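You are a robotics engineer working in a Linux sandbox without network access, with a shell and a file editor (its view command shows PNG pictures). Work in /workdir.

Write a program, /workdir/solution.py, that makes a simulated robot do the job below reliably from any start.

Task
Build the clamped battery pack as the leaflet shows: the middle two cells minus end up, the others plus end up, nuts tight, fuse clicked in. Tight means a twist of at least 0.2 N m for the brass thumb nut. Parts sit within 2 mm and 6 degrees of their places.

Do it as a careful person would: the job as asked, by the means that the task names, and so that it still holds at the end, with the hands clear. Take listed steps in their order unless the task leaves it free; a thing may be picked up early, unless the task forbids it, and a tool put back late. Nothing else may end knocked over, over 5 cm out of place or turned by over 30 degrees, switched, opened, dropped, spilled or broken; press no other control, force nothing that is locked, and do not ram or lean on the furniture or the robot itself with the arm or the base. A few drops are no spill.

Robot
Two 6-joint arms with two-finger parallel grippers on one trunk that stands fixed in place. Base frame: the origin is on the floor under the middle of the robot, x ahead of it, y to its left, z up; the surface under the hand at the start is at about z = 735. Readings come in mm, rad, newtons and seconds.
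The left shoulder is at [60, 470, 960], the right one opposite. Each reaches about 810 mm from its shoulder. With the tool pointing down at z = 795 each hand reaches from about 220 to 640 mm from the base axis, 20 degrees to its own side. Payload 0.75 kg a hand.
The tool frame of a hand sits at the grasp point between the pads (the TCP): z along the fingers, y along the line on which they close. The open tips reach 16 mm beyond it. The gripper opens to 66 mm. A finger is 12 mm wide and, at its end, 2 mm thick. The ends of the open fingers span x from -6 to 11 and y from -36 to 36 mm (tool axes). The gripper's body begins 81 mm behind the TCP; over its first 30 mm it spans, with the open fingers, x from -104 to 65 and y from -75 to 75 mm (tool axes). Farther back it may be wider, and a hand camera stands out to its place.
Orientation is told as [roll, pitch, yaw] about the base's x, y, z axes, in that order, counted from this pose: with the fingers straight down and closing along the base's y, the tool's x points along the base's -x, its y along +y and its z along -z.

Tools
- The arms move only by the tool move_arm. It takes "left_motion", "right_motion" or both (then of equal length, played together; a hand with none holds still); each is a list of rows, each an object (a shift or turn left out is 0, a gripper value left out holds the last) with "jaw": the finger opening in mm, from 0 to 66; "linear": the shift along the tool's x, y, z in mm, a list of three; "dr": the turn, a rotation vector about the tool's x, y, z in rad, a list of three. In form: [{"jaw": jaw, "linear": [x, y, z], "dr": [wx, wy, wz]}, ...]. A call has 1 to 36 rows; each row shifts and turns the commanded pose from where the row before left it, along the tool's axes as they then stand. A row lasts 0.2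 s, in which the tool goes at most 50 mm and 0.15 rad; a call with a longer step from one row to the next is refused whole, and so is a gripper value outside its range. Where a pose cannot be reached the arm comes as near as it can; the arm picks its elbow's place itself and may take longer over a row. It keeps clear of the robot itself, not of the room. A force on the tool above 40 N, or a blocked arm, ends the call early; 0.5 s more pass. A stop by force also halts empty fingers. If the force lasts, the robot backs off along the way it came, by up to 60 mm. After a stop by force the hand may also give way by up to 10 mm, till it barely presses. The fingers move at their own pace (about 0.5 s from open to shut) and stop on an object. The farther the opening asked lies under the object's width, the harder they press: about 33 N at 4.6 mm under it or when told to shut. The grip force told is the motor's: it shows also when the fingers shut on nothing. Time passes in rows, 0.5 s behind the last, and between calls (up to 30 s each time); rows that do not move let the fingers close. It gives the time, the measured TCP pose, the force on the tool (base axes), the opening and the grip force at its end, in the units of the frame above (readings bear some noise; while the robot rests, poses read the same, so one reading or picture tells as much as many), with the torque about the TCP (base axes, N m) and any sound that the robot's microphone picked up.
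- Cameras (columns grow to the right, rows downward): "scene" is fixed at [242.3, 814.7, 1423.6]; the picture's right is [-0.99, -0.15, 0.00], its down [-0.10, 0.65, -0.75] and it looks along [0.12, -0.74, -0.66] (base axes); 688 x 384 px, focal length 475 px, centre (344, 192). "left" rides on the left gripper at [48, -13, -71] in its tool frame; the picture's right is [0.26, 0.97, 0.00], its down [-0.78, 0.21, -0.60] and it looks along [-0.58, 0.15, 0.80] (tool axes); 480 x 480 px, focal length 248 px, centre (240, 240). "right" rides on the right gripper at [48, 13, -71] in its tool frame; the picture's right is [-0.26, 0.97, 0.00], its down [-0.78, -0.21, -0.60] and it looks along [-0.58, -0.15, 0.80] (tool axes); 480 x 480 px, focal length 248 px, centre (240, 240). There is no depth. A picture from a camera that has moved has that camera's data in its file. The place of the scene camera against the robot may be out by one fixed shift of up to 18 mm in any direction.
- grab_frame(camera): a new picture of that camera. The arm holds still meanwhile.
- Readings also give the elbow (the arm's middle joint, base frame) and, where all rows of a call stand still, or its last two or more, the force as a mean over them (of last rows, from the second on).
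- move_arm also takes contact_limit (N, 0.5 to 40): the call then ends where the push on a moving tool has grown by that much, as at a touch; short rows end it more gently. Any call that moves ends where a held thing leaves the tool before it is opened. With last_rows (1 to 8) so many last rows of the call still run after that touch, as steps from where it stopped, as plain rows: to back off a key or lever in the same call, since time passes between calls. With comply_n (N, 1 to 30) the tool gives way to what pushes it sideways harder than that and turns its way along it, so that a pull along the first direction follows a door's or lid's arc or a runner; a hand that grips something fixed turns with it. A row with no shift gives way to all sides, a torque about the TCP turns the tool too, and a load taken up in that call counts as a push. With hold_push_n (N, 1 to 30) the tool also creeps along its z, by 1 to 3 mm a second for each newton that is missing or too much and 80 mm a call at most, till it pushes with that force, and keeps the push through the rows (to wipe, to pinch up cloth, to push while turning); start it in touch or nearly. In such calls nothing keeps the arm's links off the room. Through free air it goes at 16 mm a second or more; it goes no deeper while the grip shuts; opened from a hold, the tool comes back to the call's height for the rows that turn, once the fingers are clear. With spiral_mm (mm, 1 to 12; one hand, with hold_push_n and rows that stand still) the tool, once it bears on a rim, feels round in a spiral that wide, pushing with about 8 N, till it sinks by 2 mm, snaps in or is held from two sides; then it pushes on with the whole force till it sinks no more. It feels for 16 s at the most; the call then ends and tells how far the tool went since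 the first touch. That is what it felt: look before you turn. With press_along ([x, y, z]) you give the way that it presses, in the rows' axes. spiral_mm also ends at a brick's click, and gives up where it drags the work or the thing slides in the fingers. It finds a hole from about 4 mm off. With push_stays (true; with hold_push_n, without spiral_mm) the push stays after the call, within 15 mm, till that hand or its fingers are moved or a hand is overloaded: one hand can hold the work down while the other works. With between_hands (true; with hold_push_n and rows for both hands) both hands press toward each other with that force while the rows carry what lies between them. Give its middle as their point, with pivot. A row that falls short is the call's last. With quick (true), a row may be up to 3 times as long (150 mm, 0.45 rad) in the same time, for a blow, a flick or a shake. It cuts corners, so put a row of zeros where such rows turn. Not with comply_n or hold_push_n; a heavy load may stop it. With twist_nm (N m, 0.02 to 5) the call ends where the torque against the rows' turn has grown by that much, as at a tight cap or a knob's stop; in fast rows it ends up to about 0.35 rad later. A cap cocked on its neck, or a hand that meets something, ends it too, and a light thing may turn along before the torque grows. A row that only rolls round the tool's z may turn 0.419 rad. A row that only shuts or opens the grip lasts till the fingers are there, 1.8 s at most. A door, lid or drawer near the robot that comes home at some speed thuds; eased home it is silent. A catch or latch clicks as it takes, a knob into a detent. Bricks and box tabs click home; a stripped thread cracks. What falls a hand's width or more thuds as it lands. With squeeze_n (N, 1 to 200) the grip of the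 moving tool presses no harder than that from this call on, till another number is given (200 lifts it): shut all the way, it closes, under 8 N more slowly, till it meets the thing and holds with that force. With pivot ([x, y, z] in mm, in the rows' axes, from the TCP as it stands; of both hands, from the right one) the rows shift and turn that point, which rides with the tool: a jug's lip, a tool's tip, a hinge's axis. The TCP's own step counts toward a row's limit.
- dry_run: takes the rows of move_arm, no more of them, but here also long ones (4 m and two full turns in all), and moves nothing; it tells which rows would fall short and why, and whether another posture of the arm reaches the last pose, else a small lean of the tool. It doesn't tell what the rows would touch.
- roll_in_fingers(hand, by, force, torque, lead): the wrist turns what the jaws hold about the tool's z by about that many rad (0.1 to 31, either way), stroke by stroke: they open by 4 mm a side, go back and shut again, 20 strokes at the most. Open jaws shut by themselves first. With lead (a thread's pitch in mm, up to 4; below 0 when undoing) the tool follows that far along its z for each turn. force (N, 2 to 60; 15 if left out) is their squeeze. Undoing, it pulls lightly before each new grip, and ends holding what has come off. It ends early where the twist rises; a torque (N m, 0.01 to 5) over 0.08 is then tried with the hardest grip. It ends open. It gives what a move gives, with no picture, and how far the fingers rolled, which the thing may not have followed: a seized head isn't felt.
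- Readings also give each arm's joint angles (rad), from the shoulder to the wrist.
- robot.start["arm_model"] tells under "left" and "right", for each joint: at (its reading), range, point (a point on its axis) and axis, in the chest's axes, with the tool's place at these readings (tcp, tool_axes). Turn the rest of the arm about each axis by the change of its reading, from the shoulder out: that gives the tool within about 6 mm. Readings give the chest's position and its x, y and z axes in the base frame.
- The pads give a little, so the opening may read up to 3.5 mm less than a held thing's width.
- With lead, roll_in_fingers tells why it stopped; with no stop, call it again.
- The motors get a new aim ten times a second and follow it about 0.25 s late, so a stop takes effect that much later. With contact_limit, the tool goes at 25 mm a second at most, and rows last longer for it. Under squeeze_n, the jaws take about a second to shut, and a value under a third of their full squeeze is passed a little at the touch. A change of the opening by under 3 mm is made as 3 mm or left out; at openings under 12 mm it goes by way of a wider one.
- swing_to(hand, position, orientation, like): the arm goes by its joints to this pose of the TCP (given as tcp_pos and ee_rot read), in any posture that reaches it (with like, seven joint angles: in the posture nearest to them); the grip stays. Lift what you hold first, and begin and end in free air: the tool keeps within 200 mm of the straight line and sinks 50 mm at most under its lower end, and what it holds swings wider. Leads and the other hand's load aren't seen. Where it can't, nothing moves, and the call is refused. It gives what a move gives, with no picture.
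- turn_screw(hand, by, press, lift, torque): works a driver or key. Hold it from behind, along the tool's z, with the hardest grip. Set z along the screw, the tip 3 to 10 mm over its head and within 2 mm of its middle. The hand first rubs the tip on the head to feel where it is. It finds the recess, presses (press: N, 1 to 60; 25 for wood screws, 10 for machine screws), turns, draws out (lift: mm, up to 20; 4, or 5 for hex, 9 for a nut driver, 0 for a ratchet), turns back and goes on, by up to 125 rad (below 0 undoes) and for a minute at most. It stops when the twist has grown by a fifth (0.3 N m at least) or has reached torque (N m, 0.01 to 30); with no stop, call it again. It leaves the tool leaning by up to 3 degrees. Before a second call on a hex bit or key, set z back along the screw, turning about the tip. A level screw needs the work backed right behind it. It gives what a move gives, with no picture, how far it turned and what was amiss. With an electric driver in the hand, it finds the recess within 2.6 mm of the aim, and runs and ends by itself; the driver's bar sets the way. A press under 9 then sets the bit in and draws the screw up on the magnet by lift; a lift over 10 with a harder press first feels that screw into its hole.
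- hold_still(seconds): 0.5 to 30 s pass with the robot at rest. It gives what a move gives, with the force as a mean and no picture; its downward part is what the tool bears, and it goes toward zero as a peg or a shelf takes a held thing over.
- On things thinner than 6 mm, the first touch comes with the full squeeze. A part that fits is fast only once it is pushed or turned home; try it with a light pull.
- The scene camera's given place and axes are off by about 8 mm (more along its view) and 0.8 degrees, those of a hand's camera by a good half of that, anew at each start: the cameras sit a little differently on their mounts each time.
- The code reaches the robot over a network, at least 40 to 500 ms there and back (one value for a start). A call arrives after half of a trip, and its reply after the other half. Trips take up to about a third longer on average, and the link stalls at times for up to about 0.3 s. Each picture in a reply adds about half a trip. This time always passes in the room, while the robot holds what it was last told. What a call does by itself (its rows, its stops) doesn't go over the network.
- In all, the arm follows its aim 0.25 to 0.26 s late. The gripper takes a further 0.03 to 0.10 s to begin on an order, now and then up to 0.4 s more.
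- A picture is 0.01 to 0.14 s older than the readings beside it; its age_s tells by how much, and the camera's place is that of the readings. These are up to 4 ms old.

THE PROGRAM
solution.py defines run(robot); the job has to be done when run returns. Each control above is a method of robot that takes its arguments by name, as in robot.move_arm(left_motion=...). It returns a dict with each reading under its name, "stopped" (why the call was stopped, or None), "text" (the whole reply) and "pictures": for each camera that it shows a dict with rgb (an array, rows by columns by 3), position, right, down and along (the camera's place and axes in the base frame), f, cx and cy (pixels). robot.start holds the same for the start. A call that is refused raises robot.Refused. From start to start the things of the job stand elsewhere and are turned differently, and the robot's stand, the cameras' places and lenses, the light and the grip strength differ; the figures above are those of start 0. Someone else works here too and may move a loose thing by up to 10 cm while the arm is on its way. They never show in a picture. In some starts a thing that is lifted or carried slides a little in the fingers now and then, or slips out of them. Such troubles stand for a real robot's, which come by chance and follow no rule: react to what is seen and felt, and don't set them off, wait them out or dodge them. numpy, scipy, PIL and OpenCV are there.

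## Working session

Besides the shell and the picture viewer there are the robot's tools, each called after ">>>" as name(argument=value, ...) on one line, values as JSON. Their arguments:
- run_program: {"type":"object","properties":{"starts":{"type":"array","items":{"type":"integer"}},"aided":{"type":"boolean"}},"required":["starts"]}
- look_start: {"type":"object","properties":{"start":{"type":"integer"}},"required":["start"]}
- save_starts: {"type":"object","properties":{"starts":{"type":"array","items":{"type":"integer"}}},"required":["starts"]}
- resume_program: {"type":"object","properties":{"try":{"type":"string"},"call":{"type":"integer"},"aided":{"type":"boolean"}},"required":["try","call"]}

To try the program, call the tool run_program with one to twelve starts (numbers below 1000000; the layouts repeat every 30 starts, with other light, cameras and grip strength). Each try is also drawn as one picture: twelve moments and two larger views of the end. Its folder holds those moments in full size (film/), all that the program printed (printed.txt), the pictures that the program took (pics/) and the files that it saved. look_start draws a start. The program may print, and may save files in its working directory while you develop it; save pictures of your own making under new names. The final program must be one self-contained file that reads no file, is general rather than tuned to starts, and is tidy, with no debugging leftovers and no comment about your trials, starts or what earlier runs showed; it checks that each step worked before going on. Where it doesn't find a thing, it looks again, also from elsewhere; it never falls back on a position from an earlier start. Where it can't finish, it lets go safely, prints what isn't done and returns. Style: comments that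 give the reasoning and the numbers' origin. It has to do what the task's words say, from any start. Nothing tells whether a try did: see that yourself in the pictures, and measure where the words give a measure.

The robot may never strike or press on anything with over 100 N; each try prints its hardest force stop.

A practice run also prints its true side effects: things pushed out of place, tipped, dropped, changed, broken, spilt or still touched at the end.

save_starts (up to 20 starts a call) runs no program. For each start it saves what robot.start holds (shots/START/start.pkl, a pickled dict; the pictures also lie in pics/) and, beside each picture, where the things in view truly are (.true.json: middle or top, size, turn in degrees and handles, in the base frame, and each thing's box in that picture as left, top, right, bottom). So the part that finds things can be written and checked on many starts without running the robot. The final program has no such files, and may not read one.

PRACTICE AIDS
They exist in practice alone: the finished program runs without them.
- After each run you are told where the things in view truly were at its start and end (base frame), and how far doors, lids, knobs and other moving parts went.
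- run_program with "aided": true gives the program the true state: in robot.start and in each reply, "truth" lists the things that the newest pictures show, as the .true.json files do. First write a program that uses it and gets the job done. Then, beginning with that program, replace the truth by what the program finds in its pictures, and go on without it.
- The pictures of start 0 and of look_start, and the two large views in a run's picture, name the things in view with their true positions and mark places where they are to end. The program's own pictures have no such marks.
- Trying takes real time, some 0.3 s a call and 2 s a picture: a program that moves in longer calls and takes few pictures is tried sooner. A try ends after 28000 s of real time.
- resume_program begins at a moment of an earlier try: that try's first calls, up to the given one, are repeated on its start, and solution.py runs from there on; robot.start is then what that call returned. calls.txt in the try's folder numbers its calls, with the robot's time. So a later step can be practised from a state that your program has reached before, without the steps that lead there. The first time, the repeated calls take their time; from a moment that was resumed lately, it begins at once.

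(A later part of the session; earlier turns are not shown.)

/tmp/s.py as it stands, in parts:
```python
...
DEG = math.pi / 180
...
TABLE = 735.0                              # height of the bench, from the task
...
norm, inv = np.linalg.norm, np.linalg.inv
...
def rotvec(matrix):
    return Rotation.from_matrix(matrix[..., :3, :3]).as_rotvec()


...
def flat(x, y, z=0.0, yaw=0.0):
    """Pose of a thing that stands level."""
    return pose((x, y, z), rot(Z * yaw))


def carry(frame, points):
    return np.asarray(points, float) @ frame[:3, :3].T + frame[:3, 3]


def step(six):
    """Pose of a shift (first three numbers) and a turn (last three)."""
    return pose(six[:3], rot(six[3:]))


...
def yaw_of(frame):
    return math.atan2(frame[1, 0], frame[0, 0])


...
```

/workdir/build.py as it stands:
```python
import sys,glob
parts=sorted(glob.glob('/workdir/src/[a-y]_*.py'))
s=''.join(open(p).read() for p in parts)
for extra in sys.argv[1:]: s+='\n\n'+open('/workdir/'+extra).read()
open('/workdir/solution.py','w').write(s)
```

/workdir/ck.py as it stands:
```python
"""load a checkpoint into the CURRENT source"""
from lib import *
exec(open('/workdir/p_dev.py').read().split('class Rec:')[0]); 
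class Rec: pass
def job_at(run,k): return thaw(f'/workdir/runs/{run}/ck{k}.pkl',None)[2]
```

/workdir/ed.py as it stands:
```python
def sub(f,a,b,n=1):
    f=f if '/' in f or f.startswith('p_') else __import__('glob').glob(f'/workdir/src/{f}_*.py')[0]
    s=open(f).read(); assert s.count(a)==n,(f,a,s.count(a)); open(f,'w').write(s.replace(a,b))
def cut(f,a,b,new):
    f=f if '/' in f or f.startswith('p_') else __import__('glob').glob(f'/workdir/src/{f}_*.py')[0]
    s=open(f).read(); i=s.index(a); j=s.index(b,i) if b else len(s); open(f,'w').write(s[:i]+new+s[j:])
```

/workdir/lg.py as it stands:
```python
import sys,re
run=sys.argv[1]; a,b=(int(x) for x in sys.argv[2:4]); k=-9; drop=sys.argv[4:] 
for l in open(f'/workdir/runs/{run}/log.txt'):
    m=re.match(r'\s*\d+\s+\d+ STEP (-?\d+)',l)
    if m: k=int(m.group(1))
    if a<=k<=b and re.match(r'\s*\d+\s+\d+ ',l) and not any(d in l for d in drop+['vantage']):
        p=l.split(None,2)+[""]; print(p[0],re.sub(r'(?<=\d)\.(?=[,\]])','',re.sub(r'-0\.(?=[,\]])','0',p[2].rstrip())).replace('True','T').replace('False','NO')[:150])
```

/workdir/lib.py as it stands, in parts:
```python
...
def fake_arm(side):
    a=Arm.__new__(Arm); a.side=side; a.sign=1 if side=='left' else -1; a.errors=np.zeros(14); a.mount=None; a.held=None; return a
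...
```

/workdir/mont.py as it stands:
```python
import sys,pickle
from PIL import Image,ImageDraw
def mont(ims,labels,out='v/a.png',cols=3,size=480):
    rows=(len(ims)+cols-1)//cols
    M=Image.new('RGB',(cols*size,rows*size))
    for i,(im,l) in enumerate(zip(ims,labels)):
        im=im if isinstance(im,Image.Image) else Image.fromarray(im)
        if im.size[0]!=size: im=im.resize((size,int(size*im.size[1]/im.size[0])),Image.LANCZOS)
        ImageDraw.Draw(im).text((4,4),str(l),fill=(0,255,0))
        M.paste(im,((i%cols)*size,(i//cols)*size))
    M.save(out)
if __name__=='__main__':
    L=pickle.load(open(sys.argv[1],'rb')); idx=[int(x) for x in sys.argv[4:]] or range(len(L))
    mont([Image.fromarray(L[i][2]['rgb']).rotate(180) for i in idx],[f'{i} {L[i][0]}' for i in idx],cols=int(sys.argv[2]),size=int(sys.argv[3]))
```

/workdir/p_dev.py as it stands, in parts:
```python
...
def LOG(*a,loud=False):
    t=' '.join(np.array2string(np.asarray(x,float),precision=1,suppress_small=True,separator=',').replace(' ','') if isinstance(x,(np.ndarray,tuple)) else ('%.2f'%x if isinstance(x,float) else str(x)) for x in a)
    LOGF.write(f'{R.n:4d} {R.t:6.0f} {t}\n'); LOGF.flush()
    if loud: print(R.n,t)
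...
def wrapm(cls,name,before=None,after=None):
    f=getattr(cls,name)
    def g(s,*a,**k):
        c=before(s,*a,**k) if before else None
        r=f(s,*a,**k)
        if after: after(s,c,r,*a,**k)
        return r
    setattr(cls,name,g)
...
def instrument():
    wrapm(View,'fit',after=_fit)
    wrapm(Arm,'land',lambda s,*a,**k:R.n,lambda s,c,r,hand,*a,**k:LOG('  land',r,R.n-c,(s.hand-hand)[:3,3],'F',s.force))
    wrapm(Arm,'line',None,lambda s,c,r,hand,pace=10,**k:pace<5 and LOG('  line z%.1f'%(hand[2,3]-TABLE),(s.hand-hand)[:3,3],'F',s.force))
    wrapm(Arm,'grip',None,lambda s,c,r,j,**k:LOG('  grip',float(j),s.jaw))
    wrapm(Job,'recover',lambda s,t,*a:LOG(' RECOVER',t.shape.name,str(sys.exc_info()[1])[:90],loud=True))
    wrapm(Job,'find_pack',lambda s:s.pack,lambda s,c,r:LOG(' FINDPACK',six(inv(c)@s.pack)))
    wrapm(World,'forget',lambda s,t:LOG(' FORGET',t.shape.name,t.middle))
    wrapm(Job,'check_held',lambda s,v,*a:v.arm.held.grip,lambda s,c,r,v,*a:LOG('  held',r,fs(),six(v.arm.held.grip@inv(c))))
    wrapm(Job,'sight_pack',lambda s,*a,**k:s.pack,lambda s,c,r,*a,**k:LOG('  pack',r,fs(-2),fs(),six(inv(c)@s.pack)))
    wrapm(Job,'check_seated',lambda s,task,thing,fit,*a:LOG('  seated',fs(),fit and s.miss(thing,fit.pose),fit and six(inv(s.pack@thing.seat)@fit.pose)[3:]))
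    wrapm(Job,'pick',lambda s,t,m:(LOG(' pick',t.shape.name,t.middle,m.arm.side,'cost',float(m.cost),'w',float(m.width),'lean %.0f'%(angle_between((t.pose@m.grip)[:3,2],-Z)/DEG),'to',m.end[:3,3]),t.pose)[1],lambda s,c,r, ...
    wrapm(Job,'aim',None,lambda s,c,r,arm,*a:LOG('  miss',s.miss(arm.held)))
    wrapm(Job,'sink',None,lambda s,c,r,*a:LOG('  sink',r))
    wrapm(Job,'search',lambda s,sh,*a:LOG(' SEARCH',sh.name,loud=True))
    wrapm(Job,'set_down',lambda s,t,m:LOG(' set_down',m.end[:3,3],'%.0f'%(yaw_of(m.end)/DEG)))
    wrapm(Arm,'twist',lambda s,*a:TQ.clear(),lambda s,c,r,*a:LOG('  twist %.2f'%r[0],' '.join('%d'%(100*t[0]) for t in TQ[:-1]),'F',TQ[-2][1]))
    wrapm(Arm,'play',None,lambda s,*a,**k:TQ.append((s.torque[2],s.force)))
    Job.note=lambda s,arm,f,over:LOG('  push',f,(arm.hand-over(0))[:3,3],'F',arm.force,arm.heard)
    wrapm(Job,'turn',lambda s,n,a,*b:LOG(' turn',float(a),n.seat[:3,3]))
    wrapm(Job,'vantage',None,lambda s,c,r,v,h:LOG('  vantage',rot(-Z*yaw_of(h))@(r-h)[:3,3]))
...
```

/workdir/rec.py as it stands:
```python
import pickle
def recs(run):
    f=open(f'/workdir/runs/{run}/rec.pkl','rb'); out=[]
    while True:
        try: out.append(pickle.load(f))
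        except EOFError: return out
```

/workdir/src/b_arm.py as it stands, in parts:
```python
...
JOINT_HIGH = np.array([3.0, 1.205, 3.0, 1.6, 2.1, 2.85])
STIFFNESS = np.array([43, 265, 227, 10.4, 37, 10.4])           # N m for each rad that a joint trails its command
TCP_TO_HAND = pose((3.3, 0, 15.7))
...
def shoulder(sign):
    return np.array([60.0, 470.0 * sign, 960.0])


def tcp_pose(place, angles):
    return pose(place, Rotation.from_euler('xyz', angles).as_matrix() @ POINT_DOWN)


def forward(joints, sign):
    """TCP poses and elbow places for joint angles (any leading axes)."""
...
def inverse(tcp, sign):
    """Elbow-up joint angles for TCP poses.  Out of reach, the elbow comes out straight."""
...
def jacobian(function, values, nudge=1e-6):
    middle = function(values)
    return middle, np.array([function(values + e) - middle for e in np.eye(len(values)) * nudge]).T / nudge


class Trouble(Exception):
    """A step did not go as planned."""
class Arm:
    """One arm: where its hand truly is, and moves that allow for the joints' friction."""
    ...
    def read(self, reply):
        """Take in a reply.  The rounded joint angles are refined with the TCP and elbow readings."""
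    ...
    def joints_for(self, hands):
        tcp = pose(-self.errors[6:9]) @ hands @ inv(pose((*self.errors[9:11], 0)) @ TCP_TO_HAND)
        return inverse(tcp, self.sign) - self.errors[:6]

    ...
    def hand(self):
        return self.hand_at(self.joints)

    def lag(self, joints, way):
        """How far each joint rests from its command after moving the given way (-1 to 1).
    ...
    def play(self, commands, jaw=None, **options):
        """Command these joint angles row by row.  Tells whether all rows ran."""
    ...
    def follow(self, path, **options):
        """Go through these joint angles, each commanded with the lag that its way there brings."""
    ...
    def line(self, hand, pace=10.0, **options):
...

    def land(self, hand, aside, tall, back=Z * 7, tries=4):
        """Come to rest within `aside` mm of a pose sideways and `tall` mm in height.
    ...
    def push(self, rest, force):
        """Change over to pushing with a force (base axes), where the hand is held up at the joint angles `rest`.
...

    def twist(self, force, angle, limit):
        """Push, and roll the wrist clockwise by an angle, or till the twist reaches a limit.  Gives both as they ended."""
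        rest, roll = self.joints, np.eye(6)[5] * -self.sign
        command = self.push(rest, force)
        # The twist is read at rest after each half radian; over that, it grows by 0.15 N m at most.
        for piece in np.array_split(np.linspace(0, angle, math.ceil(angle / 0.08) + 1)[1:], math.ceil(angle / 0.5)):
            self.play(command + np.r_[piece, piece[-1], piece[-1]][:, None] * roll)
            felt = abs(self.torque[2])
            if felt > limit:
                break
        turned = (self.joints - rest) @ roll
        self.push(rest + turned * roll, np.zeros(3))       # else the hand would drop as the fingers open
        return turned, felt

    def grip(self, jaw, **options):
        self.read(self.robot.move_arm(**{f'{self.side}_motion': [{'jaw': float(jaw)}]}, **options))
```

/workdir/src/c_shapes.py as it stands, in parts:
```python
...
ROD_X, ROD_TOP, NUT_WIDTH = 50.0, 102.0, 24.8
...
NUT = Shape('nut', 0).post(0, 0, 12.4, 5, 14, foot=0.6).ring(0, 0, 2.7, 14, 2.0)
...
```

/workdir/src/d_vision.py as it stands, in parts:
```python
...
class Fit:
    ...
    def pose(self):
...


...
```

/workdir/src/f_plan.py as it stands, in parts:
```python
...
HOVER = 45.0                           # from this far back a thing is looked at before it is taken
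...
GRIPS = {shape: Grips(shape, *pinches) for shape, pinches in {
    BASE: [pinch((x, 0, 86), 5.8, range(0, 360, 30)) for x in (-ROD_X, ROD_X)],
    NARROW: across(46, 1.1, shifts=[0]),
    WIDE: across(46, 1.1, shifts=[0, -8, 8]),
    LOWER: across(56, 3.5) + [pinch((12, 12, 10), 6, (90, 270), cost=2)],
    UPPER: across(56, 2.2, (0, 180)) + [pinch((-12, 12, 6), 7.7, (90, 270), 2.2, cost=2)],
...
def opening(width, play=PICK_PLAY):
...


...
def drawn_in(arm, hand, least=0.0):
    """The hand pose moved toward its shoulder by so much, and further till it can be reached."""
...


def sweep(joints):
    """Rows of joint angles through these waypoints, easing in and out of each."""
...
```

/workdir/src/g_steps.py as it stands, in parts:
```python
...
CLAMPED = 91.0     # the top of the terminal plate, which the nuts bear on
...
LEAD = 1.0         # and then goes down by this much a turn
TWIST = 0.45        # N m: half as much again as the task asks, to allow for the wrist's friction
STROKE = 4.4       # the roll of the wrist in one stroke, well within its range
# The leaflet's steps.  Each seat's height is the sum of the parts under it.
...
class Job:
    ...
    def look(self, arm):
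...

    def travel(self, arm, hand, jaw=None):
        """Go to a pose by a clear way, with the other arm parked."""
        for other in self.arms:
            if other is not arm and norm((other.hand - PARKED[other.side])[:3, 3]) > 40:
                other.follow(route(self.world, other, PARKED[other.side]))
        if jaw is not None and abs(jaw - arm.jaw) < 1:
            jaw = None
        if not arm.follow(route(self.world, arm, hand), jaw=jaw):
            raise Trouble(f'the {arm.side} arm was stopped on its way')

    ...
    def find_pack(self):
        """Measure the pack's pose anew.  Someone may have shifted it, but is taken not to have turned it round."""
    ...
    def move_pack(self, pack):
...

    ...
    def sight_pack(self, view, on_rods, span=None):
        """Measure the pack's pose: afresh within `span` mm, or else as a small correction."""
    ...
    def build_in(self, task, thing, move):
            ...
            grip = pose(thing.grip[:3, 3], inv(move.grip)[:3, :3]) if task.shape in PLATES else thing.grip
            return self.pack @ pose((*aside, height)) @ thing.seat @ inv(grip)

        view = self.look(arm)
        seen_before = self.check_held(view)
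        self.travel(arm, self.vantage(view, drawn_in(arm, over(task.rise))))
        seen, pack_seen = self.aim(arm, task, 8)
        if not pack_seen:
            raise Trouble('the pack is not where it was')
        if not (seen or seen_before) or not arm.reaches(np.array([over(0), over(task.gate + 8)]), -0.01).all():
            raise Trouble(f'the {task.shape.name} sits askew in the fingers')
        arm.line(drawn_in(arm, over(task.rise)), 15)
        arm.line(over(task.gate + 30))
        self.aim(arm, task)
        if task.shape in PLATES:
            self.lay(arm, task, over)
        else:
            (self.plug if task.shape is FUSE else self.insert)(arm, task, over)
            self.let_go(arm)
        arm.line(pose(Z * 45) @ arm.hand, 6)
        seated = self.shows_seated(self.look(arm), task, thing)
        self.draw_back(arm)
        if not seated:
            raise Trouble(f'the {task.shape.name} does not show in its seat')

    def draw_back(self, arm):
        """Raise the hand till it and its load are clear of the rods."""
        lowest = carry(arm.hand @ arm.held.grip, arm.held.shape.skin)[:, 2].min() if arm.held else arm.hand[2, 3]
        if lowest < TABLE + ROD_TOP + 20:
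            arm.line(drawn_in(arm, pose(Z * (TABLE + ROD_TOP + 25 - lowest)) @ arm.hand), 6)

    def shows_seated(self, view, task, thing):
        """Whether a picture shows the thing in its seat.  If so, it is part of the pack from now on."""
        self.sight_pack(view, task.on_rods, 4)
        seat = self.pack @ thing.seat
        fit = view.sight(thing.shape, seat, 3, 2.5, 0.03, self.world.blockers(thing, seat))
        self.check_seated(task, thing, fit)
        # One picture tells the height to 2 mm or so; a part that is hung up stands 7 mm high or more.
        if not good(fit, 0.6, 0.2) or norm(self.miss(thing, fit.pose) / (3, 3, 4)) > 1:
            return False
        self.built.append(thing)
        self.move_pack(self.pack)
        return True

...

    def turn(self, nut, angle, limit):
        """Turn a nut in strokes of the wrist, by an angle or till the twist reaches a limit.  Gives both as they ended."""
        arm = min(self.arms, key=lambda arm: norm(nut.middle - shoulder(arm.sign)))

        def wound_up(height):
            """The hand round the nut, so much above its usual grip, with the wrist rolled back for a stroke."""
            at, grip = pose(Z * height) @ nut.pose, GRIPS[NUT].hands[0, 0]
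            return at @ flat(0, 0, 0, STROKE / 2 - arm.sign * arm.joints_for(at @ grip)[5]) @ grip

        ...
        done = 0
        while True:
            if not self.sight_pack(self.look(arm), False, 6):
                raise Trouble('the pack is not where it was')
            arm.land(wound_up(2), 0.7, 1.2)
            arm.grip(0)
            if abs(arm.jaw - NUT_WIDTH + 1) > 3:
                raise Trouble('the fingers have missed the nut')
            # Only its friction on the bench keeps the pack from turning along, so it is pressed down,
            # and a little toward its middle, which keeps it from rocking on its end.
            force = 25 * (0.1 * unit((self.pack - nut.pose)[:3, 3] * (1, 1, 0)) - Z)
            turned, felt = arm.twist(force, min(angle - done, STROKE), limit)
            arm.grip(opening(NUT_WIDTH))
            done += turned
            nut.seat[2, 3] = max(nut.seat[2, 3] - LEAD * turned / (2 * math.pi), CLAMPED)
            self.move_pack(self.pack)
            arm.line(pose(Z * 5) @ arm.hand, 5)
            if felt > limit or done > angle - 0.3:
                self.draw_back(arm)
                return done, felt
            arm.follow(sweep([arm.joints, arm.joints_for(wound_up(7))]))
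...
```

```bash
cd /workdir && export OMP_NUM_THREADS=1 OPENBLAS_NUM_THREADS=1 && cat > tcp.py <<'E'
import sys,numpy as np
from rec import recs
np.set_printoptions(suppress=True,linewidth=200,precision=2)
run=sys.argv[1]
for span in sys.argv[2:]:
    a,b=map(int,span.split('-')); q0=None
    for n,name,kw,r in recs(run):
        if a<=n<=b and name=='move_arm':
            s='left' if 'left_motion' in kw else 'right'; q=np.array(r[s+'_joint angles'])[[0,1,3,4,5,6]]; p=np.array(r[s+'_tcp_pos'])
            if q0 is None: q0,p0=q,p; print(s,p,q)
            print(n,(p-p0).round(1),((q-q0)*1000).round().astype(int),np.round(r[s+'_ft_force']).astype(int),(np.array(r[s+'_wrist_torque'])*100).round().astype(int),r[s+'_gripper_width'])
E
python3 tcp.py 028_start6 553-566 610-623; python3 tcp.py 026_start6 539-543
```

```text
left [287.1  70.8 854.2] [1.04 0.5  1.56 0.03 1.09 2.19]
553 [0. 0. 0.] [0 0 0 0 0 0] [ 2 -2  4] [22 12 -1] 34.9
554 [-0.8  0.2 -0.9] [2 2 0 2 2 0] [-2  5  3] [-27 -13   1] 22.9
555 [ 0.3  2.  -4.4] [  2   5   7  -9  -7 -16] [ -8 -12  23] [-27   7   1] 22.9
556 [ 0.4  2.8 -5.1] [   2    7    9  -11   -7 -566] [ -6 -13  24] [-8 21  8] 22.7
557 [ 0.6  3.3 -5.6] [    0     7    11   -12    -7 -1048] [ -7 -14  24] [-6 24 11] 22.7
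558 [ 0.8  3.9 -6.2] [    0     7    11   -12    -7 -1535] [ -8 -10  23] [-4  9  0] 22.7
559 [ 0.5  3.9 -6.8] [    0     9    13   -12    -9 -2007] [ -6 -13  23] [-3 11  2] 22.7
560 [ 0.7  5.1 -8.6] [    0    11    14   -14    -9 -2480] [ -6 -12  22] [-7 19 10] 22.7
561 [  2.    7.7 -11.9] [   -4    18    16   -21    -7 -2962] [-7 -8 20] [-26  -3   6] 21.4
562 [  2.5   7.7 -12.1] [   -4    18    16   -23    -9 -3446] [-8 -4 17] [-41 -24   9] 21.4
563 [  2.9   7.9 -12.1] [   -5    18    16   -23    -9 -3919] [-8 -4 16] [-44 -19  14] 21.4
564 [  3.1   7.9 -12.2] [   -5    18    16   -23   -10 -4395] [-6 -9 19] [-17   6  13] 21.4
565 [  1.5   6.7 -11. ] [  -11    18    13     3    -3 -4402] [-1  5 -9] [ -2 -22  -2] 21.4
566 [ 0.   4.  -9.6] [   -7    18     7    10    -3 -4406] [-1  1 -5] [ -5 -11   0] 34.4
left [381.7 107.4 853.8] [0.83 0.58 1.42 0.03 1.16 2.2 ]
610 [0. 0. 0.] [0 0 0 0 0 0] [ 2 -2  3] [16 21 -2] 35.2
611 [-0.9  0.4 -0.8] [2 2 0 2 4 0] [-4  5  4] [-30 -29   1] 22.9
612 [-1.4  1.  -2.6] [-5  2  7 18 -3 -3] [20 -8 23] [ 17 -24   0] 23.0
613 [-2.4  2.  -6.4] [  -5    7   12   21   -7 -562] [17 -7 20] [ -5 -27  -1] 22.9
614 [-4.7  2.2 -9.4] [   -5    12    16    26    -7 -1038] [14 -4 18] [-28 -30   6] 22.7
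615 [ -8.3   2.2 -11.3] [    0    16    16    26     2 -1516] [10 -2 20] [  8 -26   2] 21.4
616 [ -8.5   2.6 -11.7] [    0    16    18    26     2 -1996] [11 -2 18] [ 12 -25  -1] 21.4
617 [ -8.2   2.9 -11.8] [    0    16    18    25     2 -2476] [11 -2 20] [ 27 -13  -2] 21.3
618 [ -8.    3.3 -12. ] [    0    16    18    23     2 -2953] [12 -2 21] [ 25 -11   3] 21.1
619 [ -7.9   3.4 -12.2] [    0    16    19    21     2 -3431] [12 -2 18] [ 10 -20   2] 21.1
620 [ -8.1   3.6 -12.5] [    0    16    19    21     2 -3911] [12 -4 20] [ 25 -18   5] 21.1
621 [ -8.4   3.6 -12.7] [    0    16    19    23     0 -4387] [12 -2 20] [ 37 -16  14] 21.1
622 [ -4.9   3.1 -10.8] [    0    18    11    11     2 -4382] [ -5   5 -10] [ -4 -49  -2] 21.1
623 [-2.7  2.  -8.9] [   -1    18     4    12     2 -4386] [-2  2 -4] [ -8 -18   0] 35.0
left [286.4  71.6 852.4] [1.04 0.5  1.57 0.03 1.08 2.19]
539 [0. 0. 0.] [0 0 0 0 0 0] [-2  5  1] [-28 -15   0] 22.7
540 [ 0.2 -0.5 -1.6] [    0     2     1    -2    -5 -4418] [ 0  1 13] [46 11 -2] 22.7
542 [-0.1  0.  -1.5] [    0     2     1     0    -2 -4421] [-1  2 -1] [-21  -9   2] 34.7
543 [ 0.6 -0.8  6.6] [    0   -12    -4    -2     9 -4421] [ 0  0 -6] [-20  -8  -2] 34.7
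```

```bash
cd /workdir && export OMP_NUM_THREADS=1 OPENBLAS_NUM_THREADS=1 && cat > m33.py <<'E'
from lib import *
from rec import recs
from ck import job_at
D=[]
for run,lo,hi in [('028_start6',548,664),('027_start6',900,918)]:
    job=job_at('018_start6',15); cmd={a.side:a.command for a in job.arms}; A={s:fake_arm(s) for s in cmd}
    for n,name,kw,rep in recs(run):
        if name=='swing_to': cmd[kw['hand']]=tcp_pose(kw['position'],kw['orientation'])
        if name=='move_arm':
            s='left' if 'left_motion' in kw else 'right'
            if rep['stopped'] or 'hold_push_n' in kw or 'out of reach' in rep['text']: cmd[s]=None
            if cmd[s] is None: continue
            for r in kw[s+'_motion']: cmd[s]=cmd[s]@step(np.r_[r.get('linear',[0,0,0]),r.get('dr',[0,0,0])])
            a=A[s]; a.read(rep); qc=inverse(cmd[s],a.sign); T=forward(a.joints,a.sign)[0]
            J=jacobian(lambda q:np.r_[(forward(q,a.sign)[0]-T)[:3,3]/1000,rotvec(forward(q,a.sign)[0]@inv(T))],a.joints)[1]
            if lo<=n<=hi: D.append(np.r_[a.joints-qc-a.lag(a.joints,0),J.T@np.r_[a.force,a.torque],n])
D=np.array(D)
for d in D:
    if d[-1] in(552,553,554,555,556,560,564,565,566,600,612,613,617,622,643,642,641,902,904,910,914,916): print(int(d[-1]),(d[:6]*1000).round().astype(int),d[6:12].round(2))
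for j in range(6):
    k=np.polyfit(D[:,j],D[:,6+j],1); print(j,k.round(2),'res %.2f'%np.std(D[:,6+j]-np.polyval(k,D[:,j])),'sd %.2f'%D[:,6+j].std())
E
python3 m33.py
```

```text
552 [ -9 -21  -3  13  -3 -18] [-0.   -0.05  0.73 -0.03  0.41  0.01]
553 [ -8 -21  -7  13  -3 -13] [-0.07 -1.65 -1.61 -0.01 -0.29 -0.  ]
554 [ -7 -19  -7  15  -1 -13] [-0.05 -0.93  0.8  -0.    0.75  0.  ]
555 [ 29 -63 -30  49  -7 -16] [  5.84 -11.51  -8.54   2.52  -1.46   0.  ]
556 [ 29 -61 -29  46  -7  -5] [  5.21 -11.69  -8.89   2.36  -1.48   0.08]
560 [ 27 -57 -23  43 -10  -1] [  4.98 -10.58  -8.     2.25  -1.3    0.1 ]
564 [ 22 -49 -22  35  -9   4] [ 4.18 -9.48 -6.78  1.88 -1.    0.13]
565 [-12  17  10   2  -5  -6] [-0.89  4.43  3.78 -0.59  0.76 -0.02]
566 [ -9  16   6   9  -4 -11] [ 0.2   2.21  1.5  -0.02  0.08 -0.  ]
600 [ 24 -47 -22  38   3  30] [  4.64 -10.17  -5.9    1.9   -0.04   0.46]
612 [-32 -69 -34 -14 -20  -2] [ -4.61 -13.44 -12.76  -1.71  -3.95   0.  ]
613 [-33 -62 -31 -10 -23   0] [ -3.91 -11.85 -11.02  -1.37  -3.43  -0.02]
617 [-27 -55 -23  -6 -15   5] [ -3.42 -10.61  -8.19  -1.34  -1.56  -0.  ]
622 [-1 17  8 10 -1  6] [ 0.21  5.37  4.78 -0.34  1.06 -0.02]
641 [-26 -58 -24   2 -12  17] [-2.55 -9.57 -5.58 -0.86 -0.25  0.19]
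642 [-26 -57 -23   1 -13  36] [ -3.36 -13.09 -10.56  -0.9   -2.1    0.38]
643 [-1 13  9 14  3  3] [0.78 4.95 4.69 0.13 1.5  0.02]
902 [  0   5 -13  -3   7   8] [-0.39 -2.66 -3.54  0.04 -1.64  0.  ]
904 [  3 -28 -10  -5   4   8] [ 0.34 -5.14 -1.41  0.09  0.23 -0.04]
910 [  3 -40 -10  -4  -5  10] [-0.07 -7.39 -2.88  0.2  -0.36  0.06]
914 [  3 -50 -11  -3   0   9] [ 0.62 -8.31 -3.52  0.24 -0.31 -0.03]
916 [  2 -53 -11   9  -2  -3] [ 1.43 -8.02 -1.98  0.39  0.39  0.04]
0 [150.61   0.83] res 0.42 sd 2.69
1 [181.1    0.15] res 1.51 sd 5.47
2 [330.56   0.82] res 1.53 sd 4.24
3 [63.07 -0.69] res 0.35 sd 1.10
4 [98.15 -0.1 ] res 0.68 sd 0.99
5 [5.29 0.03] res 0.06 sd 0.08
```

```bash
cd /workdir && export OMP_NUM_THREADS=1 OPENBLAS_NUM_THREADS=1 && cat > m35.py <<'E'
from lib import *
from rec import recs
run=sys.argv[1]; cmd={'left':None,'right':None}; A={s:fake_arm(s) for s in cmd}; D=[]; rows=0
for n,name,kw,rep in recs(run):
    if name=='swing_to': cmd[kw['hand']]=tcp_pose(kw['position'],kw['orientation']); print('swing',n,kw['hand'])
    if name=='move_arm':
        s='left' if 'left_motion' in kw else 'right'
        if rep['stopped'] or 'hold_push_n' in kw or 'out of reach' in rep['text']: cmd[s]=None
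        if cmd[s] is None: continue
        for r in kw[s+'_motion']: cmd[s]=cmd[s]@step(np.r_[r.get('linear',[0,0,0]),r.get('dr',[0,0,0])])
        a=A[s]; a.read(rep); T=forward(a.joints+-a.lag(a.joints,0),a.sign)[0]
        if s=='left': rows+=len(kw[s+'_motion']); D.append(np.r_[n,rows,(a.joints-inverse(cmd[s],a.sign)-a.lag(a.joints,0))*1000,(T-cmd[s])[:3,3],rotvec(T@inv(cmd[s]))*1000])
D=np.array(D)
for d in np.array_split(D,10): print(np.median(d,0).round(0).astype(int))
E
python3 m35.py 018_start6; python3 m35.py 018_start4
```

```text
swing 1 left
swing 2 right
[ 51 231   0  -1  -6   0   4   0   1   0   2  -1  -2   1]
[105 635   0 -15  -8   2   3  -2   3  -3   9 -15 -11   0]
[146 830  -1 -18  -9   1   4   0   3  -3  11 -17 -11   1]
[ 189 1045   -3  -16   -5    5    5   -6    2   -2   11  -17   -6   -2]
[ 232 1250   -3  -17   -7    8    6   -6    1   -2   10  -15    0    0]
[ 272 1448   -4  -14  -11    9    4  -11    2   -3    9  -17   -4   -2]
[ 310 1671   -6  -13  -13   11    8   -9    3   -3   12  -23   -5   -1]
[ 348 1873   -6   -9  -12   14    7  -12    3   -3    4  -12   -2    1]
[ 390 2090   -4   -2  -10   13    4  -11    3   -1    2   -7   -1    1]
[ 437 2490   -5  -15  -11   13    4   -9    3   -2   10  -21   -3    2]
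swing 1 left
swing 2 right
[18 84  0 -5 -3 -1  2  0  1  0  2 -2 -6  0]
[ 79 284   1 -22  -7   0   2   1   2  -4  14 -21 -11   0]
[103 432   1 -18  -2  -1   2   0   2  -2  10 -12  -8  -2]
[124 516   1 -23  -4  -1   5   1   2  -4  15 -21 -11   0]
[146 635   1 -16  -7  -2   3   1   1  -2  10 -10  -8  -1]
[168 728   0 -20  -4  -1   6  -3   1  -2  13 -15  -8  -2]
[385 880   1 -18 -13  -1   9   0   1  -2  14 -11  -9   1]
[ 407 1012    2  -19  -10   -1   10    1    1   -3   10  -13  -10   -1]
[ 431 1115    0  -19   -7    0    7    2    2   -3   13  -18  -10    2]
[ 461 1247    0  -19  -12    5   10   -4    0   -3   15  -20    0    2]
```

```bash
cd /workdir && export OMP_NUM_THREADS=1 OPENBLAS_NUM_THREADS=1 && python3 - <<'E'
from ed import *
sub('b','[43, 265, 227, 10.4, 37, 10.4])  ','[150, 265, 330, 63, 100, 10.4])')
cut('g',"            # Only its friction on the bench","            arm.grip(opening(NUT_WIDTH))","""            # Only its friction on the bench keeps the pack from turning along, so it is pressed down.
            turned, felt = arm.twist(-Z * 24, min(angle - done, STROKE), limit)
""")
sub('g',"""                raise Trouble('the pack is not where it was')
            arm.land(wound_up(2)""","""                self.draw_back(arm)
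                self.find_pack()
                return done, 0
            arm.land(wound_up(2)""")
sub('g',"""        if jaw is not None and abs(jaw - arm.jaw) < 1:
            jaw = None
""","""        if jaw is not None and abs(jaw - arm.jaw) < 1:
            jaw = None
        arm.command = None       # over thousands of rows the summed command drifts, so it is set anew
""")
E
python3 build.py p_dev.py
```

```text
(no output)
```

>>> resume_program(try="018_start6", call=457)

```text
start 6: the program ran to its end; ended at 2185 s after 516 calls; force stops 0; side effects: pk lid is still touched; pk nut1 is still touched; picture: runs/029_start6/film.png
truly, at the start (base frame, mm): pack base middle [332.0, 85.0, 786.0], turned 20.0 degrees; narrow copper plate middle [336.0, 442.0, 749.0], turned -99.0 degrees; wide copper plate middle [329.0, 392.0, 749.0], turned -99.0 degrees; wide copper plate middle [318.0, 325.0, 749.0], turned -99.0 degrees; narrow copper plate middle [310.0, 272.0, 749.0], turned -99.0 degrees; lower cell frame middle [501.0, 167.0, 741.0], turned 90.0 degrees; pack cell middle [328.0, -15.0, 771.0], turned -95.0 degrees; pack cell middle [366.0, -61.0, 771.0], turned -95.0 degrees; pack cell middle [320.0, -99.0, 771.0], turned -95.0 degrees; pack cell middle [370.0, -19.0, 771.0], turned -95.0 degrees; pack cell middle [324.0, -57.0, 771.0], turned -95.0 degrees; pack cell middle [362.0, -103.0, 771.0], turned -95.0 degrees; spacer sleeve middle [450.0, 275.0, 758.0], turned 145.0 degrees; spacer sleeve middle [619.0, 297.0, 758.0], turned -125.0 degrees; upper cell frame middle [419.0, 374.0, 740.0], turned -89.0 degrees; terminal plate middle [574.0, 195.0, 744.0], turned -91.0 degrees
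truly, at the end (base frame, mm): pack base middle [296.0, 121.0, 786.0], turned 20.0 degrees; lower cell frame middle [296.0, 121.0, 755.0], turned -160.0 degrees; pack cell middle [291.0, 133.0, 781.0], turned -100.0 degrees; pack cell middle [269.0, 124.0, 781.0], turned 171.0 degrees; pack cell middle [314.0, 141.0, 781.0], turned -55.0 degrees; spacer sleeve middle [249.0, 104.0, 783.0], turned 0.0 degrees; spacer sleeve middle [343.0, 139.0, 783.0], turned -146.0 degrees; upper cell frame middle [295.0, 121.0, 811.0], turned 21.0 degrees; terminal plate middle [295.0, 122.0, 827.0], turned 20.0 degrees; brass thumb nut middle [343.0, 139.0, 832.0], turned -17.0 degrees; brass thumb nut middle [249.0, 104.0, 832.0], turned -4.0 degrees; yellow fuse middle [625.0, -83.0, 756.0], turned -105.0 degrees; cell block middle [345.0, -59.0, 746.0], turned -95.0 degrees; plate rest middle [322.0, 353.0, 741.0], turned -9.0 degrees; blue shipping box inner wall middle [301.0, -455.0, 736.0], turned to -0.0 degrees (shut 90.0, open 0.0); blue shipping box wall top middle [328.0, -455.0, 736.0], turned to -0.0 degrees (shut 90.0, open 0.0)
truly, parts that move: blue shipping box inner wall turns from 90 (shut) to 0 (open) degrees: -0 at the start, -0 to -0 on the way, -0 at the end; blue shipping box wall top turns from 90 (shut) to 0 (open) degrees: -0 at the start, -0 to -0 on the way, -0 at the end; blue shipping box front wall turns from 90 (shut) to 0 (open) degrees: -0 at the start, -0 to -0 on the way, -0 at the end; blue shipping box left side turns from 90 (shut) to 0 (open) degrees: 0 at the start, 0 to 0 on the way, 0 at the end
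973 FAIL 17 Trouble('the left arm stopped in row 6 (left hand): the held thing left the tool; the commanded pose is now the measured one')
calls 973 cpu 11 ['181528'] 4080364
```

```bash
cd /workdir && python3 lg.py 029_start6 17 18 land grip | awk '/ pack /{p=$3" "$5" "$6; next} / twist /{print $0,"|",p; next} {print}' | cut -c1-130;  python3 tcp.py 029_start6 557-569 | cut -c1-90
```

```text
532 STEP 17
532 turn 36.44 [-50,0,97]
548 twist 4.39 -2 5 -1 1 1 0 5 2 6 3 F [1.3,-2.9,19.5] | T term:0.86/0.37 [0.1,-0.3,0.5,0,0,-0.3]
566 twist 4.39 -3 4 0 0 2 -1 5 6 1 8 F [0,0.8,17.2] | T term:0.90/0.34 [-0.9,1.8,-0.5,-0.1,0,-1.2]
585 twist 4.39 -9 1 -1 -2 2 -1 -2 6 2 3 F [1,-3.9,18.3] | T term:0.90/0.34 [-0.8,0.8,0,-0.1,0.1,-1.3]
605 twist 4.38 -7 0 -6 -1 -2 0 1 7 7 9 F [-1,-0.6,16.9] | T term:0.94/0.34 [-0.9,1.5,0.1,-0.1,0.1,-1.7]
624 twist 4.38 -4 3 4 -2 1 -1 -3 0 7 2 F [0.6,-2.4,19.6] | T term:0.85/0.33 [-1,1.3,-0.1,0,0,-2.1]
642 twist 4.37 -9 -2 2 1 -1 3 2 11 10 6 F [0.2,-0.5,20.8] | T term:0.94/0.34 [-1.1,1.5,0.1,0,0.1,-1.3]
663 twist 4.38 -6 -1 0 6 5 5 4 4 3 3 F [0.3,1.2,16.4] | T term:0.95/0.33 [-0.9,1,-0.3,0,0,-1]
681 twist 4.37 -8 -4 1 -2 0 4 6 7 6 4 F [0.9,-2.2,20.3] | T term:0.95/0.34 [-1.2,1.2,0.2,0,0,-1.6]
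693 twist 1.37 -4 1 4 1 F [1.6,-3.8,21] | T term:0.92/0.34 [-1.3,0.5,-0.2,0,0,-1.1]
696 turn 36.44 [50,0,97]
714 twist 4.39 1 8 3 3 5 7 2 3 -1 5 F [1.4,-2.3,18.9] | T term:0.95/0.86 [-0.3,1,0.3,0.2,0,-1.4]
733 twist 4.39 3 6 0 -2 4 6 -1 4 2 1 F [1.5,-1.1,17.5] | T term:0.95/0.69 [-0.5,1.5,0.2,0,0,1]
751 twist 4.38 0 3 5 7 3 -1 4 5 6 13 F [0.7,-1.6,18.7] | T term:0.96/0.69 [-0.6,2.3,-0.3,0.1,0,0.8]
772 twist 4.38 -4 5 5 3 -1 4 -2 7 1 3 F [3.2,-2.4,19.9] | T term:0.95/0.68 [-0.4,2.9,0.1,0,0,0.6]
790 twist 4.37 -5 4 4 1 2 6 8 4 4 6 F [-0.1,0,18.2] | T term:0.95/0.69 [-0.7,1.5,0,0,0,1.1]
808 twist 4.37 -7 3 2 11 9 4 5 1 1 1 F [-0.4,0.1,19.1] | T term:0.96/0.67 [-0.1,1.5,0,0,0,1.4]
827 twist 4.36 -6 4 3 6 8 11 9 6 8 18 F [-1.6,2.6,18.7] | T term:0.96/0.67 [-1.1,1.9,0,0,0,1]
845 twist 4.36 -5 6 -2 1 5 6 3 8 11 17 F [0.5,-0.4,19.7] | T term:0.95/0.69 [-0.7,1.3,-0.3,0,0,0.8]
858 twist 1.41 -9 3 4 2 F [0.8,-1.5,20.2] | T term:0.94/0.68 [-1.3,1.5,0.2,0,0,0.9]
861 turn 2.00 [-50,0,91.2]
872 twist 1.99 -3 2 -1 1 7 F [0.7,-3.2,19.9] | T term:0.94/0.38 [0.4,0,-0.2,0,0,0.2]
875 turn 2.00 [50,0,91.2]
888 twist 1.99 3 6 0 7 10 F [0.7,-0.3,22.9] | T term:0.96/0.86 [-0.9,1.4,0.2,0.1,0.1,-0.9]
891 turn 2.00 [-50,0,91]
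902 twist 1.99 -1 1 8 6 2 F [1.9,-5.4,21.8] | T term:0.80/0.39 [-0.6,0.6,0,0,0,0.3]
905 turn 2.00 [50,0,91]
916 twist 1.99 5 8 8 8 10 F [4.5,-5.9,20.3] | T term:0.96/0.86 [-1.1,0.7,-0.1,-0.1,0.1,-0.8]
919 turn 2.00 [-50,0,91]
930 twist 1.99 7 2 4 9 5 F [3.3,-6.3,23.7] | T term:0.88/0.41 [-0.3,0.9,-0.5,-0.1,0,0.5]
933 turn 2.00 [50,0,91]
946 twist 1.96 -4 9 11 22 49 F [6.2,-5.1,19.5] | T term:0.96/0.86 [-1.4,1.3,0.1,-0.1,0.1,-1.1]
949 turn 2.00 [-50,0,91]
960 twist 1.97 -5 3 7 17 31 F [1.4,-3.6,28.2] | T term:0.98/0.37 [-1.7,3.5,-0.2,0,0,0.6]
963 turn 2.00 [50,0,91]
973 !! move_arm stopped in row 6 (left hand): the held thing left the tool; the commanded pose is now the measured one
973 FAIL 17 Trouble('the left arm stopped in row 6 (left hand): the held thing left the tool; the commanded pose is now the measur
left [284.9  75.3 846. ] [1.05 0.5  1.58 0.01 1.07 1.65]
557 [0. 0. 0.] [0 0 0 0 0 0] [ 4 -6 20] [5 3 4] 22.7
558 [-0.2  0.1 -0.3] [   0    2    0    2    0 -482] [ 3 -5 21] [ 0 -2  0] 22.7
559 [-0.2  0.  -0.5] [  -2    2    2    4    0 -962] [ 4 -6 20] [ 2 -2  0] 22.7
560 [-0.4  0.1 -0.7] [   -2     2     2     6     0 -1440] [ 0  0 19] [-22 -14   2] 22.7
561 [-0.6  0.3 -1. ] [   -2     2     2     6     0 -1922] [ 2 -4 20] [-5 -9 -1] 22.7
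562 [-0.7  0.7 -1.3] [   -2     4     2     4     2 -2398] [ 1 -4 19] [3 1 5] 22.7
563 [-0.8  0.8 -1.5] [    0     4     0     2     4 -2873] [ 2 -4 19] [-4 -1  6] 22.7
564 [-0.9  1.  -1.7] [    0     4     2     2     4 -3357] [ 0  1 17] [-33 -24   1] 22.7
565 [-1.2  1.1 -1.9] [    0     6     2     4     4 -3833] [ 0  1 17] [-31 -14   8] 22.7
566 [-1.3  0.9 -1.8] [    0     6     0     4     5 -3831] [-2  3 -8] [-9 -1 -3] 22.7
567 [-1.1  0.3 -1.2] [    0     6    -1     4     5 -3830] [-2  2 -3] [-12  -9   0] 34.7
568 [ 0.3 -1.3  6.8] [    0    -7   -10     2    18 -3821] [-1  2 -6] [-23 -11   3] 34.7
569 [ 0.8 -1.8 12.2] [   0  -19  -10    2   21 -644] [ 2 -2 -3] [-21  -6   4] 34.7
```

```bash
cd /workdir && python3 tcp.py 029_start6 939-947 954-961 967-973 | cut -c1-90
```

```text
left [358.  125.1 845.6] [0.85 0.51 1.58 0.02 1.07 2.2 ]
939 [0. 0. 0.] [0 0 0 0 0 0] [0 1 1] [-2 -5  3] 34.4
940 [ 1.2  0.8 -1.5] [-4  4  0  0  0 -3] [-2  3  0] [ -7 -36   3] 23.2
941 [ 1.2  1.4 -2.4] [-4  5  1 -2 -5 -8] [ 4 -4 21] [-4  1 -4] 23.2
942 [ 2.1  2.3 -3.8] [  -4    7    3   -5   -9 -556] [ 4 -4 20] [ -9 -25   9] 22.9
943 [ 2.4  2.  -3.9] [   -5     7     3    -2   -10 -1031] [ 4 -3 20] [-29 -11  11] 22.9
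944 [ 2.3  1.4 -4.3] [   -4     9     3    -2   -12 -1502] [ 3 -3 21] [-34  -3  22] 22.9
945 [ 3.4  1.1 -3.6] [   -7     9     0     0    -9 -1963] [ 6 -5 20] [-22  -8  49] 23.4
946 [ 2.4  1.7 -3.8] [   -5    11    -2     0    -2 -1960] [-1 -1 -7] [-12 -27  12] 23.4
947 [ 2.   2.1 -3.6] [   -5     9    -2     0     2 -1965] [ 0  0 -4] [-19 -18   1] 34.4
left [259.8 105.6 846.2] [1.06 0.39 1.78 0.02 0.98 2.2 ]
954 [0. 0. 0.] [0 0 0 0 0 0] [ 1 -2  4] [34 16 -4] 23.4
955 [ 0.2 -0.1 -0.5] [ 0  2  0 -2 -3 -5] [ 3 -6 22] [13 -3 -5] 23.4
956 [ 0.3  0.9 -4.3] [  -2   10    1   -2   -5 -558] [ 4 -7 21] [  3 -10   3] 22.9
957 [ 0.2  1.  -4.5] [   -2    10     1     0    -5 -1038] [ 4 -6 21] [-1 -8  7] 22.9
958 [ 0.   0.9 -4.6] [   -2    10     1     2    -5 -1509] [ 3 -6 21] [ -2 -11  17] 22.7
959 [-2.7  2.9 -4.7] [    0     9     5     3     4 -1975] [ 1 -4 28] [ 6 -5 31] 23.0
960 [-2.9  2.7 -4.5] [    0     9     5     5     6 -1975] [-3  2 -5] [18 32  4] 23.0
961 [-1.5  1.8 -4. ] [    2     7     3    -2     0 -1974] [ 0 -1 -3] [22 16  1] 35.0
left [355.9 126.9 846. ] [0.85 0.5  1.6  0.02 1.06 2.2 ]
967 [0. 0. 0.] [0 0 0 0 0 0] [ 2 -2  3] [20 12 -1] 35.0
968 [ 0.8  0.5 -0.7] [-2  0  0 -1 -1 -2] [-2  2  3] [-6 -3 -4] 23.4
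969 [ 0.9  1.  -2.6] [-2  2  3 -3 -7 -7] [ 7 -8 22] [ 17   6 -10] 23.4
970 [ 4.4  5.2 -5. ] [ -12    7    5   -7   -8 -529] [ 5 -2 22] [-19  -6  41] 23.4
971 [ 9.3  6.6 -4.2] [  -19     7     2   -17   -14 -1025] [ 9 -2 17] [-24 -19  21] 22.6
972 [13.4  6.  -2.7] [  -24     7    -2   -17   -22 -1496] [13 -2 17] [-50 -39  28] 19.2
973 [ 9.7  6.  -4.9] [  -17    11    -2   -19   -12 -1913] [ 4 -3  6] [20 30 -2] 0.0
```

```bash
cd /workdir && export OMP_NUM_THREADS=1 OPENBLAS_NUM_THREADS=1 && python3 - <<'E'
from ed import *
sub('b','[150, 265, 330, 63, 100, 10.4])','[150, 265, 400, 63, 100, 10.4])')
cut('b','    def twist(self','    def grip(self','''    def twist(self, angle, push, piece, limit):
        """Push down and roll the wrist clockwise, piece by piece, by an angle or till the twist reaches a limit.

        Gives the angle and the twist as they ended.
        """
        rest, start, roll = self.joints, self.hand, np.eye(6)[5] * -self.sign
        command = self.push(rest, -Z * push)
        for rolls in np.array_split(np.linspace(0, angle, math.ceil(angle / piece) * 5 + 1)[1:], math.ceil(angle / piece)):
            self.play(command + np.r_[rolls, rolls[-1], rolls[-1]][:, None] * roll)      # it is read at rest
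            moved = (self.hand - start)[:3, 3]
            # Fingers that have slid down rub on what is under them, and that is no twist of the thing's.
            felt = self.torque[2] if moved[2] > -6.5 else 0
            if felt > limit or moved[2] < -6.5 or norm(moved[:2]) > 5:
                break
        turned = (self.joints - rest) @ roll
        self.push(self.joints, np.zeros(3))       # else the hand would drop as the fingers open
        return turned, felt

''')
cut('g','    def turn(self, nut',None,'''    def turn(self, nut, angle, push, piece, limit):
        """Turn a nut by one stroke of the wrist, as Arm.twist does.  Gives the angle and the twist as they ended."""
        arm = min(self.arms, key=lambda arm: norm(nut.middle - shoulder(arm.sign)))

        def wound_up(height):
            """The hand round the nut, so much above its usual grip, with the wrist rolled back."""
            at, grip = pose(Z * height) @ nut.pose, GRIPS[NUT].hands[0, 0]
            return at @ flat(0, 0, 0, STROKE / 2 - arm.sign * arm.joints_for(at @ grip)[5]) @ grip

        try:
            if norm((arm.hand - wound_up(0))[:3, 3]) < 25:       # it is there from the last stroke
                arm.follow(sweep([arm.joints, arm.joints_for(wound_up(15))]))
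            else:
                self.raise_hands()
                self.travel(arm, wound_up(HOVER), opening(NUT_WIDTH))
            if not self.sight_pack(self.look(arm), False, 6):
                raise Trouble('the pack is not where it was')
            arm.land(wound_up(4.5), 0.7, 1.2)       # high on the rim, as the pads slide down it a little
            arm.grip(0)
            if abs(arm.jaw - NUT_WIDTH + 1) > 3:
                raise Trouble('the fingers have missed the nut')
            turned, felt = arm.twist(min(angle, STROKE), push, piece, limit)
            arm.grip(opening(NUT_WIDTH))
            arm.line(pose(Z * 10) @ arm.hand, 5)
        except Trouble as trouble:
            print(f'Trouble: {trouble}.')
            arm.grip(opening(NUT_WIDTH))
            self.raise_hands()
            self.find_pack()
            return 0, 0
        nut.seat[2, 3] = max(nut.seat[2, 3] - LEAD * turned / (2 * math.pi), CLAMPED)
        self.move_pack(self.pack)
        return turned, felt

    def tighten(self):
        """Run both nuts down, then tighten them by turns: one alone would tip the terminal plate.

        Only its friction on the bench keeps the pack from turning along, so the hand presses it down.
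        """
        nuts = [thing for thing in self.built if thing.shape is NUT]
        for nut in nuts:
            for _ in range(16):
                angle = (nut.seat[2, 3] - CLAMPED) / LEAD * 2 * math.pi
                if angle > 0.5:
                    self.turn(nut, angle, 10, 0.7, 0.22)
        # Once a nut bears, its twist grows by 0.1 N m in 0.2 rad.  It is tight if a fresh grip hardly turns it.
        tight = 0
        for stroke, limit in enumerate([TWIST] * 14 + [TWIST - 0.06] * 8):       # weak fingers slip before the first
            turned, felt = self.turn(nuts[stroke % 2], 2, 24, 0.2, limit)
            tight = tight + 1 if felt > limit and turned < 0.7 else 0
            if tight == 2:
                break
        self.raise_hands()
        return tight == 2
''')
cut('g',"TWIST = 0.45","STROKE =","TWIST = 0.33       # N m: the 0.2 that the task asks, and room for the error of the reading\n")
cut('g','    def draw_back(self','    def shows_seated','''    def raise_hands(self):
        """Raise a hand that is at the pack till it and its load are clear of the rods and the fuse."""
        for arm in self.arms:
            lowest = carry(arm.hand @ arm.held.grip, arm.held.shape.skin)[:, 2].min() if arm.held else arm.hand[2, 3]
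            if lowest < TABLE + ROD_TOP + 25 and norm((arm.hand - self.pack)[:2, 3]) < 110:
                arm.line(drawn_in(arm, pose(Z * (TABLE + ROD_TOP + 30 - lowest)) @ arm.hand), 6)

''')
sub('g',"""        self.draw_back(arm)
        if not seated:""","""        self.raise_hands()
        if not seated:""")
sub('g',"            self.draw_back(arm)\n        if arm.held:","            self.raise_hands()\n        if arm.held:")
sub('p_dev.py',"wrapm(Job,'turn',lambda s,n,a,*b:LOG(' turn',float(a),n.seat[:3,3]))","wrapm(Job,'turn',None,lambda s,c,r,n,a,*b:LOG(' turn',n.seat[:3,3],s.pack[:2,3],'%.0f'%(yaw_of(s.pack)/DEG)))")
sub('p_dev.py',"wrapm(Arm,'twist',lambda s,*a:TQ.clear(),lambda s,c,r,*a:LOG('  twist %.2f'%r[0],' '.join('%d'%(100*t[0]) for t in TQ[:-1]),'F',TQ[-2][1]))","wrapm(Arm,'twist',lambda s,*a:(TQ.clear(),s.hand)[1],lambda s,c,r,*a:LOG('  twist %.2f'%r[0],' '.join('%d'%(100*t[0]) for t in TQ[1:-1]),'F',TQ[-2][1].round(),(TQ[-2][2]-c)[:3,3]))")
sub('p_dev.py',"TQ.append((s.torque[2],s.force))","TQ.append((s.torque[2],s.force,s.hand))")
open('tw.sh','w').write('''python3 lg.py $1 17 17 land grip ' pack ' | awk '/ twist /{p=$0; next} / turn /{print p,$3,$4,$5; p=""; next} {print}' | sed 's/twist //' | cut -c1-130''')
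E
python3 build.py p_dev.py
```

```text
(no output)
```

>>> resume_program(try="018_start6", call=457)

```text
start 6: the program ran to its end; ended at 3531 s after 1177 calls; force stops 0; side effects: pk fuse is still touched; picture: runs/030_start6/film.png
truly, at the start (base frame, mm): pack base middle [332.0, 85.0, 786.0], turned 20.0 degrees; narrow copper plate middle [336.0, 442.0, 749.0], turned -99.0 degrees; wide copper plate middle [329.0, 392.0, 749.0], turned -99.0 degrees; wide copper plate middle [318.0, 325.0, 749.0], turned -99.0 degrees; narrow copper plate middle [310.0, 272.0, 749.0], turned -99.0 degrees; lower cell frame middle [501.0, 167.0, 741.0], turned 90.0 degrees; pack cell middle [328.0, -15.0, 771.0], turned -95.0 degrees; pack cell middle [366.0, -61.0, 771.0], turned -95.0 degrees; pack cell middle [320.0, -99.0, 771.0], turned -95.0 degrees; pack cell middle [370.0, -19.0, 771.0], turned -95.0 degrees; pack cell middle [324.0, -57.0, 771.0], turned -95.0 degrees; pack cell middle [362.0, -103.0, 771.0], turned -95.0 degrees; spacer sleeve middle [450.0, 275.0, 758.0], turned 145.0 degrees; spacer sleeve middle [619.0, 297.0, 758.0], turned -125.0 degrees; upper cell frame middle [419.0, 374.0, 740.0], turned -89.0 degrees; terminal plate middle [574.0, 195.0, 744.0], turned -91.0 degrees
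truly, at the end (base frame, mm): lower cell frame middle [319.0, 96.0, 755.0], turned -169.0 degrees; spacer sleeve middle [272.0, 87.0, 784.0], turned -12.0 degrees; upper cell frame middle [320.0, 97.0, 811.0], turned 11.0 degrees; terminal plate middle [320.0, 97.0, 827.0], turned 11.0 degrees; brass thumb nut middle [271.0, 87.0, 833.0], turned 110.0 degrees; yellow fuse middle [155.0, -253.0, 846.0], turned -6.0 degrees; blue shipping box left front ear middle [354.0, -339.0, 736.0], turned to -0.0 degrees (shut 90.0, open 0.0); swab tube middle [365.0, 525.0, 773.0], turned -90.0 degrees; blue shipping box inner wall middle [301.0, -455.0, 736.0], turned to -0.0 degrees (shut 90.0, open 0.0); plate rest middle [322.0, 353.0, 741.0], turned -9.0 degrees; blue shipping box left side middle [441.0, -339.0, 736.0], turned to 0.0 degrees (shut 90.0, open 0.0); optics care case middle [515.0, 650.0, 747.0], turned -90.0 degrees; blue shipping box middle [441.0, -455.0, 736.0], turned -90.0 degrees; copper penlight middle [535.0, -240.0, 745.0], turned -87.0 degrees; blue shipping box left back ear middle [527.0, -339.0, 736.0], turned to 0.0 degrees (shut 90.0, open 0.0); blue shipping box back wall middle [527.0, -455.0, 736.0], turned to -0.0 degrees (shut 90.0, open 0.0)
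truly, parts that move: blue shipping box inner wall turns from 90 (shut) to 0 (open) degrees: -0 at the start, -0 to -0 on the way, -0 at the end; blue shipping box wall top turns from 90 (shut) to 0 (open) degrees: -0 at the start, -0 to -0 on the way, -0 at the end; blue shipping box front wall turns from 90 (shut) to 0 (open) degrees: -0 at the start, -0 to -0 on the way, -0 at the end; blue shipping box left side turns from 90 (shut) to 0 (open) degrees: 0 at the start, 0 to 0 on the way, 0 at the end; blue shipping box left back ear turns from 90 (shut) to 0 (open) degrees: 0 at the start, 0 to 0 on the way, 0 at the end; blue shipping box left lid wing turns from 90 (shut) to 0 (open) degrees: 0 at the start, 0 to 0 on the way, 0 at the end; blue shipping box left front ear turns from 90 (shut) to 0 (open) degrees: -0 at the start, -0 to -0 on the way, -0 at the end; blue shipping box back wall turns from 90 (shut) to 0 (open) degrees: -0 at the start, -0 to -0 on the way, -0 at the end
1249  SEARCH fuse
Trouble: the fuse does not click in.
1630  RECOVER fuse the fuse does not click in
1634 FAIL 18 Trouble('the right arm was stopped on its way')
calls 1634 cpu 31 ['210540'] 4080364
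```

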